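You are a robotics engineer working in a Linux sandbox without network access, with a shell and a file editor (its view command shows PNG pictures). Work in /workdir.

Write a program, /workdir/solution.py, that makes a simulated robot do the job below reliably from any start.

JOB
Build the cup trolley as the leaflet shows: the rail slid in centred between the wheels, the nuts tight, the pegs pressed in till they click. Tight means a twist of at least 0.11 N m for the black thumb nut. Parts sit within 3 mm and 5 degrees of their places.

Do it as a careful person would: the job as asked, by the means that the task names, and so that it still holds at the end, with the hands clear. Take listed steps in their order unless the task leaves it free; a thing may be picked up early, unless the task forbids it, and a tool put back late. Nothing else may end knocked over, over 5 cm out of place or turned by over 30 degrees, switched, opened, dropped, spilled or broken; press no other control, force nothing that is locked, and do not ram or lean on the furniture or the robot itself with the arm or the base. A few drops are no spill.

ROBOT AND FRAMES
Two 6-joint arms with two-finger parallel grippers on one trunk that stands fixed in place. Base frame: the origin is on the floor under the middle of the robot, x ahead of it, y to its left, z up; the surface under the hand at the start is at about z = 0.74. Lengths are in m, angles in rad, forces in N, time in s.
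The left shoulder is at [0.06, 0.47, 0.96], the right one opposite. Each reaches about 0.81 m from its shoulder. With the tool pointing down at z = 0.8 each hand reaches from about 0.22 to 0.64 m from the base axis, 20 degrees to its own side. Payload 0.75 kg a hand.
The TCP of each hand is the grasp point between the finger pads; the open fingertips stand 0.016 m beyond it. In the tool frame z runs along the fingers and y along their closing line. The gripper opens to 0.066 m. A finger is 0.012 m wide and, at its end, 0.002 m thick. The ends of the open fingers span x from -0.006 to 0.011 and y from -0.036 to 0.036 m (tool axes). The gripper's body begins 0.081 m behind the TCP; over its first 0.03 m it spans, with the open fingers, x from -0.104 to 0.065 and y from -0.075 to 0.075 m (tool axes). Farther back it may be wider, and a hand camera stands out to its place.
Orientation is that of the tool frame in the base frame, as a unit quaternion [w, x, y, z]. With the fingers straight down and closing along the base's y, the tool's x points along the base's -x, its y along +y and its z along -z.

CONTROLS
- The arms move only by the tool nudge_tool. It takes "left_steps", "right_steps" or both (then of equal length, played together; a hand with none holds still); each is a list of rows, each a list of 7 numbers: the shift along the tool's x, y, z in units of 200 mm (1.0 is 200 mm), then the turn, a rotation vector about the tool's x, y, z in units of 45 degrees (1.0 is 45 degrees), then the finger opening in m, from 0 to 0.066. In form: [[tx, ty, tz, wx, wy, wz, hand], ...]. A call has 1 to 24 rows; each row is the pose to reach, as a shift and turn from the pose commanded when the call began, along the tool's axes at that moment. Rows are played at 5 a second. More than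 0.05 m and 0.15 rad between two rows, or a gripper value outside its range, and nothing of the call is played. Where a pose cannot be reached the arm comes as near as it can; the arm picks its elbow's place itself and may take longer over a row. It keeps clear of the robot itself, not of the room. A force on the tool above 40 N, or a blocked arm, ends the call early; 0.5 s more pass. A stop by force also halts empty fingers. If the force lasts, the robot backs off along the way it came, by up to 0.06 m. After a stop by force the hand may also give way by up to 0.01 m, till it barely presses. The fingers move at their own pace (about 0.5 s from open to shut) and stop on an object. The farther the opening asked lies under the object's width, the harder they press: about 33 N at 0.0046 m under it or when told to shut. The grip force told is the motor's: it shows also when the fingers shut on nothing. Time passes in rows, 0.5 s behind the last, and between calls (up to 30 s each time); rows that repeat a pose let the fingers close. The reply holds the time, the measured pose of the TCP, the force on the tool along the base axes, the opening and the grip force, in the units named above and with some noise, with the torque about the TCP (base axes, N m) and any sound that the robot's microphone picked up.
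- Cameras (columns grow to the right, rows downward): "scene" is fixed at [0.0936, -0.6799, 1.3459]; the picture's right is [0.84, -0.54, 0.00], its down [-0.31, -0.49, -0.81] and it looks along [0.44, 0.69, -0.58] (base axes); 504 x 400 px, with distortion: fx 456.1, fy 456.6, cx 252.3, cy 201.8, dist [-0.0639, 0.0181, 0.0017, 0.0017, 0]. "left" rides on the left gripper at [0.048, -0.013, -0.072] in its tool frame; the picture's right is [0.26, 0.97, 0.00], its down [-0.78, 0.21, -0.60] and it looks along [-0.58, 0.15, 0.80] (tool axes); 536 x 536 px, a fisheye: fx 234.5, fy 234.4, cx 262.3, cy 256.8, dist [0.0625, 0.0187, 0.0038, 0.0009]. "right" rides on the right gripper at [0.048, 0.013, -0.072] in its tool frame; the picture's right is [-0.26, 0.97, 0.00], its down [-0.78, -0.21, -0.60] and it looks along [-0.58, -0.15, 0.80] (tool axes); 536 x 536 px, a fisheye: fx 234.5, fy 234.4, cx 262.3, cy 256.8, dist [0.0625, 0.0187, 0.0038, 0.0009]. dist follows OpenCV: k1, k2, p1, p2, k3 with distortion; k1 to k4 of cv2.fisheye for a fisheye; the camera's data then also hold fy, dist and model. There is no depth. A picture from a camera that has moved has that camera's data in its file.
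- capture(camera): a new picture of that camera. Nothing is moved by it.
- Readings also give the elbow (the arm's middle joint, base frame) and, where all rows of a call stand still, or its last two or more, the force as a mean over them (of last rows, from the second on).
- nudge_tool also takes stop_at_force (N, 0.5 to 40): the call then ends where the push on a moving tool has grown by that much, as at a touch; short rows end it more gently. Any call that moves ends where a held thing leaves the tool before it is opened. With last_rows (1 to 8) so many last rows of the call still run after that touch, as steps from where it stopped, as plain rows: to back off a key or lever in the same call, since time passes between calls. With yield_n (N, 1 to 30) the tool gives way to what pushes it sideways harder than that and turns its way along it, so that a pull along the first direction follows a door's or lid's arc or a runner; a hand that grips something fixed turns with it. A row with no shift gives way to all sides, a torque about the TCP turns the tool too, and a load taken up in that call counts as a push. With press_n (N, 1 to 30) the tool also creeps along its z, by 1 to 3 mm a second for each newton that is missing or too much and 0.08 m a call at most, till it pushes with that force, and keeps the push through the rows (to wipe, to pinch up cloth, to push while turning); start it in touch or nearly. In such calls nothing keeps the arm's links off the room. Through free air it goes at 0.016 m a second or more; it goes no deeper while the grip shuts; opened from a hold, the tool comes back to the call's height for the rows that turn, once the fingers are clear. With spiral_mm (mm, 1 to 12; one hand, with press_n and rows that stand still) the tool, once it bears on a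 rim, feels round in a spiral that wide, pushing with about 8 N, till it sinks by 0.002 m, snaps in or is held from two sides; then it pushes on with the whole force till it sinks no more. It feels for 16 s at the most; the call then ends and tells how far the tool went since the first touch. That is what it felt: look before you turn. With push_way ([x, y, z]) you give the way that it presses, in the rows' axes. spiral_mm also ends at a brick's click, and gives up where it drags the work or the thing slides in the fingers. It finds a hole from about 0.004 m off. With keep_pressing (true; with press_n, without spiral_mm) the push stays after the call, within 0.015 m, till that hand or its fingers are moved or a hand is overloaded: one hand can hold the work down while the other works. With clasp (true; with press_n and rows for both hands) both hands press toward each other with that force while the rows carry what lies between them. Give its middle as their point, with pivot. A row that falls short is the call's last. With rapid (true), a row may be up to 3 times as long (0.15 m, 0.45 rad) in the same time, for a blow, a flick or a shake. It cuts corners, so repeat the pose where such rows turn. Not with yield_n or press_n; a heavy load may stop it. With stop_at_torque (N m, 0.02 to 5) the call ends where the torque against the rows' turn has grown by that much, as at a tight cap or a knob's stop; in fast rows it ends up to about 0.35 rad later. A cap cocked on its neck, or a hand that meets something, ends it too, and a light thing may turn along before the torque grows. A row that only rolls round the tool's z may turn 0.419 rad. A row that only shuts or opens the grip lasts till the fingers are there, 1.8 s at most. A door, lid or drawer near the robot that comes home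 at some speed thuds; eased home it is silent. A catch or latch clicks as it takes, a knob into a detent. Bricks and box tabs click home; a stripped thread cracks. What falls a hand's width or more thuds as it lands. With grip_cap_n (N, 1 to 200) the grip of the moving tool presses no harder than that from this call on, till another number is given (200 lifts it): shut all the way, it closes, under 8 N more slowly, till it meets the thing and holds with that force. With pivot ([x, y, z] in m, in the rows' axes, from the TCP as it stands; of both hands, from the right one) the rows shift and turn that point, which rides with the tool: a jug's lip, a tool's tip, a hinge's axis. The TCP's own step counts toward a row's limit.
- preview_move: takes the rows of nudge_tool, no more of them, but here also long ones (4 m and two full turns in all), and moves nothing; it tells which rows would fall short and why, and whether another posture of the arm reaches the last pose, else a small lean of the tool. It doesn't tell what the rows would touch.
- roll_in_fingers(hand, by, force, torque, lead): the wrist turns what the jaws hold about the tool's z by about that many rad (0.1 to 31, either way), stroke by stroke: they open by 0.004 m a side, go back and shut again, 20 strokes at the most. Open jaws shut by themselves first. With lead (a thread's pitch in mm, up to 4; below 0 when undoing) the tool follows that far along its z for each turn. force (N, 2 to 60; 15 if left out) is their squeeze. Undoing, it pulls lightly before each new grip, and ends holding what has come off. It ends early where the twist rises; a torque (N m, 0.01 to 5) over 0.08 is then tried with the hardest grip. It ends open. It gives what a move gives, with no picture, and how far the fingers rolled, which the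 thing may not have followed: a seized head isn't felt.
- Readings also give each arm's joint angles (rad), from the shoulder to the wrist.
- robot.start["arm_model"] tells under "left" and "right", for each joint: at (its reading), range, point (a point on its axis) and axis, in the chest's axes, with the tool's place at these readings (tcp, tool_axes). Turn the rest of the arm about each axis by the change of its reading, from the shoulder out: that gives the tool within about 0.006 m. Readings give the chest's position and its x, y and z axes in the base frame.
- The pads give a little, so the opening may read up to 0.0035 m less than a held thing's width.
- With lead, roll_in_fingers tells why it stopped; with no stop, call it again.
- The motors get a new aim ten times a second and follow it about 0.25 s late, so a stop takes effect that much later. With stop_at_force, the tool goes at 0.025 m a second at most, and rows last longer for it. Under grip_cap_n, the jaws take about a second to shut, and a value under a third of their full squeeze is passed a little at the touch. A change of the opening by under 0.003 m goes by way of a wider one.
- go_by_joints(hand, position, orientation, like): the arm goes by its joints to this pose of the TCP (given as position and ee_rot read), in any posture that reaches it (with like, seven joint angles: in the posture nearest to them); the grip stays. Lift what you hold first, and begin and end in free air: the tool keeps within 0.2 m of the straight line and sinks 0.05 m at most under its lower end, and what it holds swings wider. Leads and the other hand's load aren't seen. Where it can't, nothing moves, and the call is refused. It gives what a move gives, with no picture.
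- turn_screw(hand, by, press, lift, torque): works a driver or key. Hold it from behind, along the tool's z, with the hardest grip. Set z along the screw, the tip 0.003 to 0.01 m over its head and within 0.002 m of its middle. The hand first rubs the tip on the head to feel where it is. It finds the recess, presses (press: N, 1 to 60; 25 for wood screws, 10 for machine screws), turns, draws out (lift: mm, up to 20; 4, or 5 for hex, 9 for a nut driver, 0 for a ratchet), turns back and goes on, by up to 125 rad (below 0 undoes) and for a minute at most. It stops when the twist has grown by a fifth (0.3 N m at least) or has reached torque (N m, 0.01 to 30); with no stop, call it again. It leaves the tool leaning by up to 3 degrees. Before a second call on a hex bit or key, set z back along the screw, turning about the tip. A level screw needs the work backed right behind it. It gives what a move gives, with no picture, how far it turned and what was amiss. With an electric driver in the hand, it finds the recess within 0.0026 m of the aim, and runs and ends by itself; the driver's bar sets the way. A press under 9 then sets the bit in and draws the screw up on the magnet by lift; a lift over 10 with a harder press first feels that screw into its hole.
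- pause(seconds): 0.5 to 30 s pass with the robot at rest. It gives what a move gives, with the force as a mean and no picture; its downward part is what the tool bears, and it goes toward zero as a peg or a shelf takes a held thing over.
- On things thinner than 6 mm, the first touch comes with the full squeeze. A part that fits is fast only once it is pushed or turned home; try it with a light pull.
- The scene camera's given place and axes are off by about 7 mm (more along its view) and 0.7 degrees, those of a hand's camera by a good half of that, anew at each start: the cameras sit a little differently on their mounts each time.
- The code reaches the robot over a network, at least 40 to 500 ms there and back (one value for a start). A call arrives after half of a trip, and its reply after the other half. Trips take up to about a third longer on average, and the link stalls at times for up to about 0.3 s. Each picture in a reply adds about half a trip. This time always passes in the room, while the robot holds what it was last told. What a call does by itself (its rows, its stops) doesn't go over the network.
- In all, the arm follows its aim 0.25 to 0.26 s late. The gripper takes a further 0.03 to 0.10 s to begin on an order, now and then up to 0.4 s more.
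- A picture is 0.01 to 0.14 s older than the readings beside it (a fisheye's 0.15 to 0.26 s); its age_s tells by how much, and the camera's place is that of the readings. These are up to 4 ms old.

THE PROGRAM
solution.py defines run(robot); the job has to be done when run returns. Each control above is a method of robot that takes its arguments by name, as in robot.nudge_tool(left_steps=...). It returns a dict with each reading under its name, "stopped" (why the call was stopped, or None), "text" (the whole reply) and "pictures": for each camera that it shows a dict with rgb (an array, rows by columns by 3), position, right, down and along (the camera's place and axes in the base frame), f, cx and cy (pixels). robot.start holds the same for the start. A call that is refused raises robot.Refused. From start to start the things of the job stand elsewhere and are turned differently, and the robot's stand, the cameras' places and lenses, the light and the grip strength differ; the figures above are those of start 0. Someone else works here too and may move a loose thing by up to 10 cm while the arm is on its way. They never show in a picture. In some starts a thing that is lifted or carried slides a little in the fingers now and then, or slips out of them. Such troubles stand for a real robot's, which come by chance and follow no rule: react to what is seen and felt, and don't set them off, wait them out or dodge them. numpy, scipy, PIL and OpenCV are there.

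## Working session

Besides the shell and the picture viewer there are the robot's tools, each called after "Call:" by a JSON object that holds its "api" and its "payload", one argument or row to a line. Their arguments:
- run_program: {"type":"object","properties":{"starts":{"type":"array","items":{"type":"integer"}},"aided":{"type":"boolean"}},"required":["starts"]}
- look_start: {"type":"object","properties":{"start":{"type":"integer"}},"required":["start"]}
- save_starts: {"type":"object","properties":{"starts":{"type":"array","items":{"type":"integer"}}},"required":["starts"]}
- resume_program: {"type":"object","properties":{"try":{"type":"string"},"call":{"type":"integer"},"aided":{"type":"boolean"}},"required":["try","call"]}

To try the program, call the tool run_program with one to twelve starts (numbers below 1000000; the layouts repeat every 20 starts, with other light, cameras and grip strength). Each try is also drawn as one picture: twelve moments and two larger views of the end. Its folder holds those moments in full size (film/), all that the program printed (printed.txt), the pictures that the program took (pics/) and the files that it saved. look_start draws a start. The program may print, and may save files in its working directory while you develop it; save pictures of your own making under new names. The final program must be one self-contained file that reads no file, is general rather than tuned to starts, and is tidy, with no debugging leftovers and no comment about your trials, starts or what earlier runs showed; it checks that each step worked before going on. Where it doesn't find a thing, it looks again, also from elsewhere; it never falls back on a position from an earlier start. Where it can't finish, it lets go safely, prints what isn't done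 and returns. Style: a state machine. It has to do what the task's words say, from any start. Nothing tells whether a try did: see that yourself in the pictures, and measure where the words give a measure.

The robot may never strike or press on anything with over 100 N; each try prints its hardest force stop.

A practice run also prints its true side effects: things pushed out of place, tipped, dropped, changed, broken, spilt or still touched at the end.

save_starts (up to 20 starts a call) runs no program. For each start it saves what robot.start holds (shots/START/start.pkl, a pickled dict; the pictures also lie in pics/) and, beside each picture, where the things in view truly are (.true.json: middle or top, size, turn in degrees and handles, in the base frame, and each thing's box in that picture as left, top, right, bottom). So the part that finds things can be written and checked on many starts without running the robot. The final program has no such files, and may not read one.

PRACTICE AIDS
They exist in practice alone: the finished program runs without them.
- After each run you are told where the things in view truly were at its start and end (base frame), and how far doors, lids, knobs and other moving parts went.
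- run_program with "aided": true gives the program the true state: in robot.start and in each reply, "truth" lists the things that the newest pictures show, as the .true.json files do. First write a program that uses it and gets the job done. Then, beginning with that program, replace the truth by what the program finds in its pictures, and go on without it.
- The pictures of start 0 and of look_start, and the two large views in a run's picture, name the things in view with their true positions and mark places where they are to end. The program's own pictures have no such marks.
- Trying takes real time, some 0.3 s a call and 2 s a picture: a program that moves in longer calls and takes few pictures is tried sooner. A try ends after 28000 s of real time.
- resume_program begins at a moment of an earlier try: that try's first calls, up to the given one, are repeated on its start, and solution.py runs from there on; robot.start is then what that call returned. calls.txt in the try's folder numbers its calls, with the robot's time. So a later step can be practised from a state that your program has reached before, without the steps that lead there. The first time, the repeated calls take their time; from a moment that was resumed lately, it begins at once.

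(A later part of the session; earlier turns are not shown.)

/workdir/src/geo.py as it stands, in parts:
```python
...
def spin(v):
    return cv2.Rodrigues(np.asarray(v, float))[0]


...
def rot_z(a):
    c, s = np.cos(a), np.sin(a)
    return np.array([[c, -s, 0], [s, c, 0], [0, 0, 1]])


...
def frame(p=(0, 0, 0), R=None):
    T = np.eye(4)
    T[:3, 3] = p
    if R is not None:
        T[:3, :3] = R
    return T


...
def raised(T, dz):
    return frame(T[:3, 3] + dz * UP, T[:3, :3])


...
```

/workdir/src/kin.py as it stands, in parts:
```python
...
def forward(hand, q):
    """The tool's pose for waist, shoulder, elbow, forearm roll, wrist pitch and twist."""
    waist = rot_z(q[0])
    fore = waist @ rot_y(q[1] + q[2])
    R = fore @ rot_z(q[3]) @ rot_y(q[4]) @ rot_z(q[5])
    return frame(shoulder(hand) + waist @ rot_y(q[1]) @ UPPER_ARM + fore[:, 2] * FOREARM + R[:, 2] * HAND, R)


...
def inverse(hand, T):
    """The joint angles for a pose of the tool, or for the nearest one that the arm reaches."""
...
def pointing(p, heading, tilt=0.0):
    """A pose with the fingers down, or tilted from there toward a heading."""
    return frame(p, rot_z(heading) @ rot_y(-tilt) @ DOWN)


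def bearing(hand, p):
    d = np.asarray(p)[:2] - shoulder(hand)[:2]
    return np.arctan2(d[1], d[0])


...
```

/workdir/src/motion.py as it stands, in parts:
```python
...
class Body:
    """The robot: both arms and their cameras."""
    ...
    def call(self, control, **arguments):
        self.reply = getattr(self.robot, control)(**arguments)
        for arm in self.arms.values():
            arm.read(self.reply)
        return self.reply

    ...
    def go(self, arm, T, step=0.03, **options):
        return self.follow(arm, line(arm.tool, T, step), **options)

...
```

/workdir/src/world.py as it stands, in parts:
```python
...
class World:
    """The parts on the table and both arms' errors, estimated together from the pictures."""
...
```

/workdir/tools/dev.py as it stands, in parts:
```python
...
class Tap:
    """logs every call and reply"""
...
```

```bash
cd /workdir && cat > solution.py <<'E'
import sys; sys.path.insert(0,'/workdir/tools')
from dev import *
from motion import *
np.set_printoptions(linewidth=200,suppress=True,precision=1)
def run(robot):
    robot=Tap(robot); W=World(); B=Body(robot,W); h='left'; a=B.arms[h]
    p=(0.40,0.12,0.87); T=pointing(p,bearing(h,p)); B.go(a,raised(T,0.03)); B.go(a,T,rest=3)
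    def test(name,seq,n=8):
        E=[]
        for k in range(n):
            for rows in seq(k):
                rows=[list(map(float,np.r_[np.array(r[:3])*MM/0.2,np.array(r[3:])*1e-3/(45*DEG),0.066])) for r in rows]
                B.call('nudge_tool',left_steps=rows); a.aim=inverse(h,forward(h,a.aim)@frame(np.array(rows[-1][:3])*0.2,spin(np.array(rows[-1][3:6])*45*DEG)))
            E.append(gap(forward(h,a.aim),forward(h,a.q))*1e3)
        E=np.array(E); R=rot_z(bearing(h,p)); E=np.c_[E[:,:3]@R,E[:,3:]@R]
        print(name,'mean',E.mean(0),'sd',E.std(0),'rad',E[:,0],'lat',E[:,1])
    Z=[0]*6; u=np.array([3,3,-6,0,0,20.])
    test('zero',lambda k:[[Z]])
    test('tiny',lambda k:[[[0.002*(-1)**k,0,0,0,0,0]]])
    test('back+zero same call',lambda k:[[u,u,u,u/2,Z,Z,Z]])
    test('two calls',lambda k:[[u,u,u],[-u/2,-u,-u,-u]])
    test('two calls + zero',lambda k:[[u,u,u],[-u/2,-u],[Z,Z]])
    test('two calls long hold',lambda k:[[u,u,u],[-u/2]+[-u]*14])
    test('two calls slow',lambda k:[[u,u,u],[-u*(i+1)/12 for i in range(12)]+[-u]*2])
    test('steps .3',lambda k:[[-u*0.1]*2],12)
    test('steps 1',lambda k:[[-u*0.3]*2],10)
    test('two calls force stop',lambda k:[[u,u,u],[-u/2,-u,-u,-u]],1)
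    print(robot.preview_move(left_steps=[[0.1,0,0,0,0,0,0.066]])['text'])
E
```

```text
(no output)
```

Call:
{"api": "run_program", "payload": {
  "starts": [19],
  "aided": true
}}

```text
start 19: the program ran to its end; ended at 176 s after 123 calls; force stops 0; side effects: none; picture: runs/008_start19/film.png
truly, at the start (base frame, m): black axle plate middle [0.514, -0.02, 0.768], turned -131.0 degrees; aluminium spacer middle [0.383, -0.004, 0.744], turned 16.0 degrees; white rail wheel middle [0.45, -0.165, 0.748], turned -74.0 degrees; aluminium spacer middle [0.237, 0.028, 0.744], turned 14.0 degrees; white rail wheel middle [0.407, -0.228, 0.748], turned 104.0 degrees; aluminium spacer middle [0.348, -0.097, 0.744], turned -56.0 degrees; white rail wheel middle [0.544, -0.265, 0.748], turned -61.0 degrees; aluminium spacer middle [0.578, -0.161, 0.744], turned 91.0 degrees; white rail wheel middle [0.52, -0.177, 0.748], turned -83.0 degrees; slotted aluminium rail middle [0.303, -0.223, 0.75], turned 89.0 degrees; blue trolley deck middle [0.504, 0.198, 0.752], turned 93.0 degrees; cork cup pad middle [0.269, -0.057, 0.748], turned 149.0 degrees; black thumb nut middle [0.286, 0.124, 0.747], turned -72.0 degrees; black thumb nut middle [0.353, 0.106, 0.747], turned -52.0 degrees; black thumb nut middle [0.286, 0.08, 0.747], turned -123.0 degrees; black thumb nut middle [0.338, -0.033, 0.747], turned -68.0 degrees
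truly, at the end (base frame, m): black axle plate middle [0.514, -0.02, 0.768], turned -131.0 degrees; aluminium spacer middle [0.383, -0.004, 0.744], turned 16.0 degrees; white rail wheel middle [0.45, -0.165, 0.748], turned -74.0 degrees; aluminium spacer middle [0.237, 0.028, 0.744], turned 14.0 degrees; white rail wheel middle [0.407, -0.228, 0.748], turned 104.0 degrees; aluminium spacer middle [0.348, -0.097, 0.744], turned -56.0 degrees; white rail wheel middle [0.544, -0.265, 0.748], turned -61.0 degrees; aluminium spacer middle [0.578, -0.161, 0.744], turned 91.0 degrees; white rail wheel middle [0.52, -0.177, 0.748], turned -83.0 degrees; slotted aluminium rail middle [0.303, -0.223, 0.75], turned 89.0 degrees; blue trolley deck middle [0.504, 0.198, 0.752], turned 93.0 degrees; cork cup pad middle [0.269, -0.057, 0.748], turned 149.0 degrees; black thumb nut middle [0.286, 0.124, 0.747], turned -72.0 degrees; black thumb nut middle [0.353, 0.106, 0.747], turned -52.0 degrees; black thumb nut middle [0.286, 0.08, 0.747], turned -123.0 degrees; black thumb nut middle [0.338, -0.033, 0.747], turned -68.0 degrees
zero mean [-1.8 -0.4 -3.1  4.5 12.1 -1.6] sd [0.4 0.1 0.6 0.3 0.8 0.3] rad [-1.5 -1.3 -1.4 -1.5 -1.9 -2.  -2.1 -2.4] lat [-0.7 -0.6 -0.6 -0.5 -0.4 -0.3 -0.3 -0.2]
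tiny mean [-2.5 -0.1 -4.7  4.6 15.1 -1. ] sd [0.1 0.1 0.3 0.5 1.3 0. ] rad [-2.4 -2.5 -2.6 -2.4 -2.4 -2.5 -2.6 -2.6] lat [-0.2 -0.2 -0.2 -0.1 -0.1 -0.1 -0.  -0. ]
back+zero same call mean [-5.1  1.7 -6.1  3.4 26.9 -0.8] sd [1.  0.3 0.5 0.8 4.9 1.9] rad [-2.7 -5.2 -5.7 -6.1 -5.5 -6.1 -4.6 -4.9] lat [1.  1.7 1.5 2.  1.8 1.9 1.9 1.9]
two calls mean [-5.3  1.5 -7.2  3.1 27.6  0.4] sd [0.9 0.3 0.6 0.9 3.5 1.3] rad [-3.6 -5.4 -6.2 -5.7 -4.4 -5.  -6.6 -5.6] lat [1.4 1.3 1.4 1.1 1.9 1.3 1.5 2. ]
two calls + zero mean [-5.3  1.6 -7.2  2.4 30.  -0.7] sd [0.5 0.3 0.7 2.  2.6 1.6] rad [-4.8 -5.7 -4.9 -6.2 -4.8 -5.1 -5.8 -5.5] lat [1.2 1.3 1.7 2.  1.3 1.8 1.4 1.9]
two calls long hold mean [-5.5  1.2 -7.7  1.4 32.8 -0.3] sd [0.4 0.3 0.4 1.1 0.8 1.9] rad [-5.9 -5.7 -5.  -5.6 -4.8 -5.3 -5.3 -6.1] lat [1.2 1.  1.5 1.  1.4 1.7 0.9 0.9]
two calls slow mean [-5.7  1.2 -8.3  2.  32.2  0.3] sd [0.6 0.4 0.6 1.5 2.9 1.7] rad [-5.9 -4.5 -5.  -6.2 -6.  -6.3 -5.4 -6.3] lat [0.3 0.9 1.4 1.2 1.3 1.5 1.5 1.4]
steps .3 mean [-5.2  1.8 -5.   2.2 23.4 -2.3] sd [0.6 0.3 0.9 1.9 4.9 2.3] rad [-6.4 -6.1 -5.9 -4.3 -4.5 -4.7 -5.  -5.1 -5.2 -5.  -4.9 -4.8] lat [1.7 1.9 2.2 2.2 1.6 1.8 1.9 1.6 1.2 1.8 2.  1.9]
steps 1 mean [-6.   2.2 -4.4  4.2 25.3 -3. ] sd [0.4 0.4 0.6 0.6 3.2 2.3] rad [-5.8 -6.6 -5.8 -6.  -5.9 -6.5 -5.3 -6.1 -5.9 -6.5] lat [1.9 2.4 2.7 2.4 2.  2.4 1.5 2.4 1.7 2.4]
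two calls force stop mean [-6.7  2.7 -5.4  3.7 28.5 -6. ] sd [0. 0. 0. 0. 0. 0.] rad [-6.7] lat [2.7]
every row is in reach
```

```bash
cd /workdir; ls; wc -l src/*.py tools/*.py; cat src/geo.py src/kit.py
```

```text
__pycache__
det.py
hand.py
lib.py
pics
runs
shots
solution.py
src
start0
tools
v
vis.py
  128 src/cam.py
  127 src/det.py
  229 src/geo.py
   80 src/kin.py
   37 src/kit.py
  128 src/motion.py
  164 src/world.py
   73 tools/ba.py
   85 tools/ba2.py
   43 tools/cal1.py
   17 tools/cal2.py
   26 tools/cal3.py
   36 tools/cal4.py
   21 tools/cal5.py
   13 tools/chroma.py
  116 tools/det_old.py
   26 tools/dettest.py
   43 tools/dev.py
   28 tools/du.py
   28 tools/dv.py
   27 tools/fing.py
   63 tools/fing2.py
    9 tools/fr.py
   13 tools/fr2.py
   21 tools/fr3.py
   20 tools/fr4.py
   21 tools/mont.py
  247 tools/vis_old.py
   10 tools/zoom.py
 1879 total
import cv2
import numpy as np
from scipy.linalg import block_diag
from scipy.spatial.transform import Rotation

MM = 1e-3
DEG = np.pi / 180
UP = np.array([0.0, 0.0, 1.0])
TABLE = 0.74


# ---------------------------------------------------------------- geometry

def spin(v):
    return cv2.Rodrigues(np.asarray(v, float))[0]


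def turn_of(R):
    return Rotation.from_matrix(R).as_rotvec()


def rot_z(a):
    c, s = np.cos(a), np.sin(a)
    return np.array([[c, -s, 0], [s, c, 0], [0, 0, 1]])


def rot_y(a):
    c, s = np.cos(a), np.sin(a)
    return np.array([[c, 0, s], [0, 1, 0], [-s, 0, c]])


def frame(p=(0, 0, 0), R=None):
    T = np.eye(4)
    T[:3, 3] = p
    if R is not None:
        T[:3, :3] = R
    return T


def moved(x):
    """The motion by a shift and a rotation vector."""
    return frame(x[:3], spin(x[3:]))


def nudged(T, x):
    """A pose shifted, and turned about its own origin, in its parent's axes."""
    return frame(T[:3, 3] + x[:3], spin(x[3:]) @ T[:3, :3])


def gap(A, B):
    """The shift and turn that take pose A to pose B, in their parent's axes."""
    return np.r_[B[:3, 3] - A[:3, 3], turn_of(B[:3, :3] @ A[:3, :3].T)]


def raised(T, dz):
    return frame(T[:3, 3] + dz * UP, T[:3, :3])


def on_table(x, y, yaw=0.0):
    return frame((x, y, TABLE), rot_z(yaw))


def yaw_of(T):
    return np.arctan2(T[1, 0], T[0, 0])


def inv(T):
    return frame(-T[:3, :3].T @ T[:3, 3], T[:3, :3].T)


def apply(T, P):
    return np.asarray(P) @ T[:3, :3].T + T[:3, 3]


def norm(v):
    return np.linalg.norm(v, axis=-1)


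def unit(v):
    return v / np.maximum(norm(v), 1e-12)[..., None]


def wrapped(a, period=2 * np.pi):
    return (a + period / 2) % period - period / 2


def ramp(x, a, b):
    return np.clip((x - a) / (b - a), 0, 1)


def segment(p, q, n):
    """Points along a straight edge, and its direction at each."""
    s = (np.arange(n)[:, None] + 0.5) / max(n, 1)
    return p + s * (q - p), np.tile(unit(q - p), (n, 1))


def between(p, d, low, high):
    """Where lines p + t d enter and leave a range."""
    d = np.where(np.abs(d) < 1e-9, 1e-9, d)
    a, b = (low - p) / d, (high - p) / d
    return np.minimum(a, b), np.maximum(a, b)


# ---------------------------------------------------------------- solids

SKIN = 0.2 * MM


class Round:
    """A turned solid: (radius, height) pairs from the bottom up, and circles drawn on it, in mm."""

    def __init__(self, profile, rims=()):
        self.profile = np.array(profile, float).reshape(-1, 2) * MM
        self.rims = np.array(rims, float).reshape(-1, 2) * MM

    @staticmethod
    def ring(r, z, step):
        a = np.linspace(0, 2 * np.pi, max(12, int(2 * np.pi * r / step)), endpoint=False)
        out = np.c_[np.cos(a), np.sin(a), 0 * a]
        return r * out + z * UP, np.c_[-out[:, 1], out[:, 0], 0 * a], out

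    def edges(self, eye, step):
        found = [self.ring(r, z, step)[:2] for r, z in self.rims]
        if not len(self.profile):
            return found
        chain = np.r_[[[0, self.profile[0, 1]]], self.profile, [[0, self.profile[-1, 1]]]]
        way = unit(np.diff(chain, axis=0))
        for k, (r, z) in enumerate(self.profile):
            P, T, out = self.ring(r, z, step)
            front = [np.sum((w[1] * out - w[0] * UP) * (eye - P), 1) > 0 for w in way[k:k + 2]]
            found.append((P[front[0] != front[1]], T[front[0] != front[1]]))
        for (r0, z0), (r1, z1) in zip(self.profile, self.profile[1:]):
            c = (r0 + (r1 - r0) * (eye[2] - z0) / max(z1 - z0, 1e-9)) / max(norm(eye[:2]), 1e-9)
            n = int(np.hypot(r1 - r0, z1 - z0) / step)
            if abs(c) < 1 and n:
                for a in np.arctan2(eye[1], eye[0]) + np.array([1, -1]) * np.arccos(c):
                    out = np.array([np.cos(a), np.sin(a), 0])
                    found.append(segment(r0 * out + z0 * UP, r1 * out + z1 * UP, n))
        return found

    def hides(self, P, D, skin):
        hit = np.zeros(len(P), bool)
        nearest = -np.sum(P[:, :2] * D[:, :2], 1) / np.maximum(np.sum(D[:, :2] ** 2, 1), 1e-12)
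        for (r0, z0), (r1, z1) in zip(self.profile, self.profile[1:]):
            if z1 - z0 < 2 * SKIN:
                continue
            t0, t1 = between(P[:, 2], D[:, 2], z0 + skin, z1 - skin)
            t0, t1 = np.maximum(t0, 0), np.minimum(t1, 1)
            for t in (t0, t1, np.clip(nearest, t0, np.maximum(t0, t1))):
                r = r0 + (r1 - r0) * ramp(P[:, 2] + t * D[:, 2], z0, z1)
                hit |= (t0 < t1) & (norm(P[:, :2] + t[:, None] * D[:, :2]) < r - skin)
        return hit

    def distance(self, P):
        """How far points lie beside or above the solid."""
        near = np.full(P.shape[:-1], np.inf)
        for (r0, z0), (r1, z1) in zip(self.profile, self.profile[1:]):
            near = np.minimum(near, np.maximum(norm(P[..., :2]) - max(r0, r1), P[..., 2] - z1))
        return near


class Slab:
    """A plate with rounded corners, in mm."""

    def __init__(self, length, width, corner, bottom, top):
        self.half = np.array([length, width]) * MM / 2
        self.corner, self.z = corner * MM, (bottom * MM, top * MM)

    def edges(self, eye, step):
        inner = self.half - self.corner
        P, out = [], []
        for k, (sx, sy) in enumerate(((1, 1), (-1, 1), (-1, -1), (1, -1))):
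            n = int(self.corner * np.pi / 2 / step)
            a = (k + (np.arange(n) + 0.5) / max(n, 1)) * np.pi / 2
            arc = np.c_[np.cos(a), np.sin(a)]
            side = np.array([-np.sin(k * np.pi / 2), np.cos(k * np.pi / 2)])
            p, q = inner * (sx, sy), inner * ((-sx, sy) if k % 2 == 0 else (sx, -sy))
            line = segment(p, q, int(norm(q - p) / step))[0]
            P += [p + self.corner * arc, line + self.corner * side]
            out += [arc, np.tile(side, (len(line), 1))]
        P, out = np.vstack(P), np.vstack(out)
        front = np.sum(out * (eye[:2] - P), 1) > 0
        T = np.c_[-out[:, 1], out[:, 0], 0 * front]
        found = []
        for z, face in ((self.z[0], eye[2] < self.z[0]), (self.z[1], eye[2] > self.z[1])):
            keep = front != face
            found.append((np.c_[P[keep], np.full(keep.sum(), z)], T[keep]))
        return found

    def hides(self, P, D, skin):
        hit = np.zeros(len(P), bool)
        for cut in ((self.corner * 0.6, 0), (0, self.corner * 0.6)):
            high = np.r_[self.half - cut, self.z[1]] - skin
            low = np.r_[cut - self.half, self.z[0]] + skin
            t0, t1 = between(P, D, low, high)
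            hit |= np.maximum(t0.max(1), 0) < np.minimum(t1.min(1), 1)
        return hit

    def distance(self, P):
        """How far points lie beside or above the solid."""
        beside = np.abs(P[..., :2]) - self.half
        return np.maximum(norm(np.maximum(beside, 0)) + np.minimum(beside.max(-1), 0), P[..., 2] - self.z[1])


class Shape:
    """Solids, each at its own place."""

    def __init__(self, *solids):
        self.solids = [s if isinstance(s, tuple) else (s, np.eye(4)) for s in solids]

    def joined(self, other, place):
        return Shape(*self.solids, *[(s, place @ T) for s, T in other.solids])

    def hides(self, P, eye, skin=SKIN):
        hit = np.zeros(len(P), bool)
        for solid, T in self.solids:
            hit |= solid.hides(apply(inv(T), P), (eye - P) @ T[:3, :3], skin)
        return hit

    def distance(self, P):
        return np.min([solid.distance(apply(inv(T), P)) for solid, T in self.solids], 0)

    def contour(self, eye, step):
        """The edges that an eye sees, as points and tangents."""
        found = [(apply(T, P), D @ T[:3, :3].T) for solid, T in self.solids
                 for P, D in solid.edges(apply(inv(T), eye), step)]
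        P, D = (np.vstack([edge[k] for edge in found]) for k in (0, 1))
        keep = ~self.hides(P, eye)
        return P[keep], D[keep]
from geo import *


# ---------------------------------------------------------------- the kit

STUDS = MM * np.array([(56, 26, 0), (56, -26, 0), (-56, 26, 0), (-56, -26, 0)])
PEG_HOLES = MM * np.array([(0, 41, 0), (35.5, -20.5, 0), (-35.5, -20.5, 0)])


def make_shapes(g):
    stud = [Round([(g['ar'], g['pt']), (g['ar'], g['ah'] - 0.7), (g['ar'] - 0.7, g['ah'])]),
            Round([(g['tr'], g['ah']), (g['tr'], g['th'] - 0.7), (g['tr'] - 0.7, g['th'])])]
    studs = STUDS / (56, 26, 1) * (g['sx'], g['sy'], 1)
    holes = MM * np.array([(0, g['p0'], 0), (g['p1x'], g['p1y'], 0), (-g['p1x'], g['p1y'], 0)])
    return {
        "plate": Shape(Slab(g['pl'], g['pw'], g['pc'], g['pb'], g['pt']), *[(s, frame(p)) for p in studs for s in stud]),
        "spacer": Shape(Round([(g['sr'], 0), (g['sr'], g['sh'])], [(g['sb'], g['sh'])])),
        "wheel": Shape(Round([(g['wr2'], 16 - g['wz']), (g['wr'], 8 - g['wf']), (g['wr'], 8 + g['wf']), (g['wr2'], g['wz'])]),
                       Round([], [(g['hub'], g['hz']), (g['wb'], g['bz'])])),
        "rail": Shape(Slab(g['rl'], g['rw'], 0, g['rb'], g['rt'])),
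        "deck": Shape(Slab(g['dl'], g['dw'], g['dc'], g['db'], g['dt']),
                      Round([(g['br'], g['dt']), (g['br'], g['bh'] - 1), (g['br'] - 1, g['bh'])]),
                      *[(Round([], [(g['hr'], g['dt'])]), frame(p)) for p in studs],
                      *[(Round([], [(g['pr'], g['dt'])]), frame(p)) for p in holes]),
        "nut": Shape(Round([(g['nr'] - 1, g['nb']), (g['nr'], g['nb'] + 1), (g['nr'], g['nh'] - 1), (g['nr'] - 1, g['nh'])])),
        "pad": Shape(Round([(g['cr'], g['cb']), (g['cr'], g['ch'])])),
        "holder": Shape(Slab(g['ol'], g['ow'], g['oc'], 0, g['ot'])),
        "peg": Shape(Round([(g['gr'], g['gb']), (g['gr'], g['gh'] - 1.5), (g['gr'] - 1.5, g['gh'])])),
    }


G = dict(pl=150.4, pw=84.3, pc=8.5, pb=3.5, pt=10, sx=56.1, sy=26, ar=4.85, ah=35.5, tr=2.85, th=55.5, sr=8.3, sb=5.3, sh=8.8,
         wr=18.05, wr2=12.2, wf=0.8, wz=13.9, hub=10.7, hz=15.4, wb=5.5, bz=15.2, rl=220, rw=19, rb=0, rt=20.2,
         dl=150.5, dw=102, dc=9.3, db=2, dt=10, br=19.7, bh=23.8, hr=3.2, pr=3.0, p0=41.1, p1x=35.8, p1y=-20.7,
         nr=9.95, nb=2, nh=13.2, cr=27.8, cb=0, ch=16.6, ol=100, ow=38, oc=3, ot=13, gr=6, gb=13, gh=62)
SHAPES = make_shapes(G)
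COUNT = {"plate": 1, "spacer": 4, "wheel": 4, "rail": 1, "deck": 1, "nut": 4, "pad": 1, "holder": 1, "peg": 3}
```

```bash
cd /workdir; cat src/cam.py src/det.py
```

```text
from kit import *


# ---------------------------------------------------------------- pictures

SIDE = {"left": 1, "right": -1}
OPEN = 0.066

FINGER_EDGES = MM * np.array([
    [[-0.60, -0.07, 15.64], [-25.41, 6.70, -53.14]], [[9.10, 0.09, 15.52], [-0.60, -0.07, 15.64]],
    [[9.12, 2.57, 14.94], [18.41, 22.00, -31.09]], [[2.95, 1.86, -1.55], [-16.00, 6.98, -54.48]],
    [[2.94, 2.08, -3.18], [11.09, 6.18, -44.78]], [[-18.08, 7.64, -59.06], [-18.10, 7.64, -70.94]]])
FINGER_HULLS = [
    MM * np.array([[-0.6, 0, 15.6], [9.1, 0, 15.6], [9.1, 2.6, 15], [-0.6, 2.6, 15], [20, 25, -38.5],
                   [20, 4.7, -38.5], [-25.4, 6.7, -53], [-25.4, 9, -53], [-23, 7.5, -59], [20, 25, -59]]),
    MM * np.array([[x, y, z] for y in (5.5, 25) for x, z in (
        (20, -38.5), (24.5, -41), (27.5, -45.5), (27.5, -52), (20.5, -71), (-18, -71))])]
SLIDE_HULL = MM * np.array([[x, y, z] for x in (-40, 21) for y in (-60, 60) for z in (-71, -85)])


def both_fingers(P, opening):
    return [(P + [0, opening / 2, 0]) * [1, s, 1] for s in (-1, 1)]


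def nominal_mount(hand):
    """Where a hand's camera is meant to sit in the tool frame."""
    s = -SIDE[hand]
    axes = [[-0.2566 * s, -0.7766, -0.5755], [0.9665, -0.2062 * s, -0.1526 * s], [0, -0.5954, 0.8034]]
    return frame([0.0485, 0.0129 * s, -0.0722], Rotation.from_matrix(axes).as_matrix())


class View:
    """A hand camera's picture, with its fisheye lens and its pose."""

    def __init__(self, picture):
        self.rgb = np.asarray(picture["rgb"])[..., :3].astype(np.float32)
        self.focal = np.array([picture["f"], picture.get("fy", picture["f"])])
        self.centre = np.array([picture["cx"], picture["cy"]])
        self.dist = np.array(picture["dist"], float)
        axes = np.array([picture["right"], picture["down"], picture["along"]]).T
        self.pose = frame(picture["position"], Rotation.from_matrix(axes).as_matrix())
        smooth = cv2.GaussianBlur(self.rgb, (0, 0), 0.6)
        self.slope = [cv2.Scharr(smooth, cv2.CV_32F, *d) / 32 for d in ((1, 0), (0, 1))]
        self.clear = np.ones(self.rgb.shape[:2], np.uint8)

    def lens(self, C):
        """Pixels of points given in the camera's frame."""
        k, r = self.dist, np.maximum(np.hypot(C[..., 0], C[..., 1]), 1e-12)
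        a = np.arctan2(r, C[..., 2])
        b = np.minimum(a * a, 2.5)
        scale = a * (1 + b * (k[0] + b * (k[1] + b * (k[2] + b * k[3])))) / r
        return C[..., :2] * scale[..., None] * self.focal + self.centre

    def pixels(self, P):
        return self.lens(apply(inv(self.pose), P))

    def project(self, seen, P, T):
        """Pixels and normals of edge points, whose frame the camera sees at a given pose."""
        px = self.lens(apply(seen, P))
        along = unit(self.lens(apply(seen, P + 1e-4 * T)) - px)
        return px, np.c_[-along[:, 1], along[:, 0]]

    def pull(self, P, normal):
        """How far pixels move along their normals when points move along the base axes."""
        px = self.pixels(P)
        return np.stack([np.sum((self.pixels(P + d) - px) * normal, 1) for d in 1e-5 * np.eye(3)], 1) / 1e-5

    @staticmethod
    def sample(image, px):
        shape, flat = np.shape(px)[:-1], np.asarray(px, np.float32).reshape(-1, 2)
        padded = np.r_[flat, np.zeros((256 - len(flat) % 256, 2), np.float32)]
        out = cv2.remap(image, padded.reshape(-1, 256, 2), None, cv2.INTER_LINEAR)
        return out.reshape((-1,) + image.shape[2:])[:len(flat)].reshape(shape + image.shape[2:])

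    def shows(self, px):
        return self.sample(self.clear, px) > 0

    def contrast(self, px, normal):
        """How fast the colour changes across an edge."""
        g = self.sample(self.slope[0], px) * normal[..., :1] + self.sample(self.slope[1], px) * normal[..., 1:]
        return np.sqrt(np.mean(g * g, -1))

    def edge_offsets(self, px, normal, reach):
        """How far along its normal each point finds an edge, and how strong that is."""
        s = np.arange(-reach - 0.5, reach + 0.51, 0.5)
        c = self.contrast(px[:, None] + s[:, None] * normal[:, None], normal[:, None])
        peak = (c[:, 1:-1] >= c[:, :-2]) & (c[:, 1:-1] >= c[:, 2:])
        k = 1 + np.argmax(peak * c[:, 1:-1] * np.exp(-(s[1:-1] / reach) ** 2), 1)
        a, b, d = (c[np.arange(len(c)), k + i] for i in (-1, 0, 1))
        return s[k] + np.clip(0.25 * (a - d) / np.minimum(a - 2 * b + d, -1e-6), -0.5, 0.5), b * peak.any(1)

    def mask_hand(self, mount, opening):
        """Marks which pixels look past the hand."""
        clear = np.zeros(self.rgb.shape[:2], np.uint8)
        cv2.circle(clear, tuple(int(c) for c in self.centre), 293, 1, -1)
        for hull in [h for piece in FINGER_HULLS for h in both_fingers(piece, opening)] + [SLIDE_HULL]:
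            C = apply(inv(mount), hull)
            C[:, 2] = np.maximum(C[:, 2], MM)
            C = unit(C[cv2.convexHull((C[:, :2] / C[:, 2:]).astype(np.float32), returnPoints=False)[:, 0]])
            rim = np.vstack([segment(p, q, 40)[0] for p, q in zip(C, np.roll(C, -1, 0))])
            cv2.fillPoly(clear, [np.round(self.lens(rim)).astype(np.int32)], 0)
        self.clear = cv2.erode(clear, cv2.getStructuringElement(cv2.MORPH_ELLIPSE, (7, 7)), borderValue=0)


def fit_mount(views, nominal):
    """The camera's true place on the hand, from the outlines of the open fingers."""
    lines = [segment(p + 0.05 * (q - p), q - 0.15 * (q - p), 6 + int(norm(q - p) / (3 * MM)))
             for edges in both_fingers(FINGER_EDGES, OPEN) for p, q in edges]
    P, T = (np.vstack([line[k] for line in lines]) for k in (0, 1))

    def project(x):
        return views[0].project(inv(nominal @ moved(x)), P, T)

    side = np.arange(-7.5, 7.6, 0.75)
    shifts = MM * np.stack(np.meshgrid(side, side, np.arange(-18, 18.1, 1.5)), -1).reshape(-1, 3)
    px, normal = views[0].lens(apply(inv(nominal), P) - shifts[:, None]), project(np.zeros(6))[1]
    x = np.r_[shifts[np.argmax(sum(np.sqrt(view.contrast(px, normal)).sum(1) for view in views))], 0, 0, 0]
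    prior = np.diag(1 / np.array([2 * MM, 2 * MM, 4.7 * MM] + [0.25 * DEG] * 3) ** 2)
    for reach in (6, 5, 4, 3, 2, 2, 2):
        px, normal = project(x)
        J = np.array([np.sum((project(x + d)[0] - px) * normal, 1) for d in 1e-5 * np.eye(6)]).T / 1e-5
        H, b = prior.copy(), -prior @ x
        for view in views:
            offset, strength = view.edge_offsets(px, normal, reach)
            w = 3 * np.minimum(strength / 8, 1) ** 2 / (1 + (4 * offset / reach) ** 2) / len(views)
            H, b = H + J.T @ (w[:, None] * J), b + J.T @ (w * offset)
        x = x + np.linalg.solve(H, b)
    return nominal @ moved(x)
from cam import *


# ---------------------------------------------------------------- finding parts by colour

BENCH = np.array([(0.16, -0.60), (0.80, 0.52)])
CELL = 2 * MM
LOOKS = {  # outline in mm, height of its widest face in mm, turns to try
    "nut": ((19.5, 19.5), 13, 0), "spacer": ((17, 17), 9, 0), "wheel": ((36, 36), 9, 0), "pad": ((56, 56), 16, 0),
    "deck": ((150, 102), 9, 24), "plate": ((150, 84), 9, 24), "rail": ((220, 20), 16, 48), "holder": ((100, 38), 13, 24)}


def bench_grid(low=BENCH[0], high=BENCH[1], cell=CELL):
    return np.dstack(np.meshgrid(*[np.arange(a, b, cell) for a, b in zip(low, high)], indexing="ij"))


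def at_height(xy, z):
    return np.concatenate([xy, np.full(xy.shape[:-1] + (1,), TABLE + z)], -1)


def colours(view, tint=None):
    """Per pixel: lightness, warmth and yellowness, each measured from the bare table's; and the table's own."""
    L = np.log(cv2.GaussianBlur(view.rgb, (0, 0), 0.7) + 12)
    F = np.dstack([L[..., 1], L[..., 0] - L[..., 2], L[..., 1] - (L[..., 0] + L[..., 2]) / 2])
    px = view.pixels(at_height(bench_grid((0.28, -0.36), (0.62, 0.34), 8 * MM), 0))
    table = view.sample(F, px[view.shows(px)])
    base = np.median(table, 0) if tint is None else tint
    for _ in range(3):
        like = np.all(np.abs(table - base) < (0.8, 0.06, 0.025), 1)
        base = np.median(table[like], 0) if like.sum() > 20 else base
    small, clear = F[2::4, 2::4], view.clear[2::4, 2::4] > 0
    bare = (clear & np.all(np.abs(small - base) < (0.45, 0.05, 0.02), -1)).astype(np.float32)
    local = (cv2.GaussianBlur(small * bare[..., None], (0, 0), 9) + 0.01 * base) / (
        cv2.GaussianBlur(bare, (0, 0), 9)[..., None] + 0.01)
    return F - cv2.resize(local.astype(np.float32), F.shape[1::-1]), base


def classes(colour):
    """How much colours look like each of the materials on the table."""
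    light, warm, yellow = np.moveaxis(colour, -1, 0)
    return dict(
        table=ramp(np.abs(warm + 0.005), 0.085, 0.045) * ramp(light, -1.2, -0.8),
        tape=ramp(yellow, 0.04, 0.1),
        grey=ramp(warm, -0.04, -0.09) * ramp(warm, -0.55, -0.4),
        dark=ramp(light, -0.45, -0.8) * ramp(np.abs(warm + 0.1), 0.45, 0.3),
        dim=ramp(light, 0.1, -0.3),
        light=ramp(light, -0.15, 0.1),
        blue=ramp(warm, -0.3, -0.5),
        wood=ramp(warm, 0.1, 0.25) * ramp(yellow, 0.12, 0.07) * ramp(yellow, -0.1, -0.04),
        yellow=ramp(warm, 0.2, 0.35) * ramp(yellow, 0.06, 0.12))


def band(size, yaw, inner, outer, cell):
    """A kernel over what lies between two margins round an outline (mm)."""
    step = cell / MM
    n = int(((max(size) if yaw is None else np.hypot(*size)) / 2 + outer) / step) + 1
    g = np.dstack(np.meshgrid(*[np.arange(-n, n + 1) * step] * 2, indexing="ij"))
    d = norm(g) - size[0] / 2 if yaw is None else np.max(np.abs(g @ rot_z(yaw)[:2, :2]) - np.array(size) / 2, -1)
    k = ramp(d, inner - step / 2, inner + step / 2) * ramp(d, outer + step / 2, outer - step / 2)
    return (k / k.sum()).astype(np.float32)


class Plan:
    """A view's colours laid out as maps of level planes over the table."""

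    def __init__(self, view, low=BENCH[0], high=BENCH[1]):
        self.view, self.xy, self.levels = view, bench_grid(low, high), {}

    def level(self, mm):
        if mm not in self.levels:
            view = self.view
            C = apply(inv(view.pose), at_height(self.xy, mm * MM)).astype(np.float32)
            px = view.lens(C)
            sharp = np.sum(C * C, -1) < 0.8 * (view.pose[2, 3] - TABLE)
            self.levels[mm] = dict(classes(view.sample(view.colours, px)), seen=1.0 * (view.shows(px) & sharp))
        return self.levels[mm]

    def tests(self, kind):
        """What a kind of part shows within and round its outline: (map, inner margin, outer margin)."""
        low, top = self.level(0), self.level(LOOKS[kind][1])
        bare = np.max([np.maximum(m["table"], m["tape"]) for m in (low, top)], 0)
        if kind == "nut":
            return [(top["dark"], -6, -2), (bare, 2.5, 7)]
        if kind == "spacer":
            return [(top["grey"] * (1 - 0.8 * top["dark"]), -3, -1), (bare, 3, 7)]
        if kind == "wheel":
            return [(top["grey"], -12, -4), (top["light"], -6, -2), (bare, 3, 7)]
        if kind == "pad":
            return [(top["wood"], -99, -2), (1 - top["wood"] * low["wood"], 2, 8), (bare, 3, 8)]
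        if kind == "deck":
            return [(top["blue"], -99, -2), (top["blue"], -10, -2), (1 - top["blue"] * low["blue"], 2, 8)]
        if kind == "plate":
            body = np.maximum(top["grey"] * (0.6 + 0.4 * top["dim"]), top["dark"])
            return [(body, -99, -2), (body, -8, -2), (bare, 3, 9)]
        if kind == "rail":
            return [(top["grey"] * (1 - 0.6 * top["dark"]), -99, -2), (bare, 2, 9)]
        return [(np.maximum(top["wood"], 0.9 * top["yellow"]), -99, -2), (bare, 3, 9)]

    def find(self, kind, least):
        """Places where a kind of part shows, as (score, pose), the best first."""
        size, height, turns = LOOKS[kind]
        skip = 2 if turns else 1

        def thinned(image):
            return cv2.blur(image.astype(np.float32), (2 * skip - 1,) * 2)[::skip, ::skip]

        seen = self.level(height)["seen"]
        tests = [(thinned(values * seen), inner, outer) for values, inner, outer in self.tests(kind)]
        seen, xy = thinned(seen), self.xy[::skip, ::skip]
        yaws = np.arange(turns) * np.pi / turns if turns else [None]
        scores = np.ones((len(yaws),) + seen.shape, np.float32)
        for score, yaw in zip(scores, yaws):
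            for values, inner, outer in tests:
                k = band(size, yaw, inner, outer, CELL * skip)
                mean, part = (cv2.filter2D(m, -1, k, borderType=cv2.BORDER_CONSTANT) for m in (values, seen))
                score *= mean / np.maximum(part, 0.7)
                if score.max() < 0.8 * least:
                    break
        score, found = scores.max(0), []
        while score.max() > least and len(found) < 12:
            at = np.unravel_index(score.argmax(), score.shape)
            away = norm(xy - xy[at])
            w = np.maximum(score - 0.85 * score[at], 0) * (away < 6 * MM * skip)
            x, y = np.tensordot(w, xy, 2) / w.sum()
            found.append((float(score[at]), on_table(x, y, yaws[scores[:, at[0], at[1]].argmax()] or 0.0)))
            score[away < 0.9 * max(size) * MM] = 0
        return found
```

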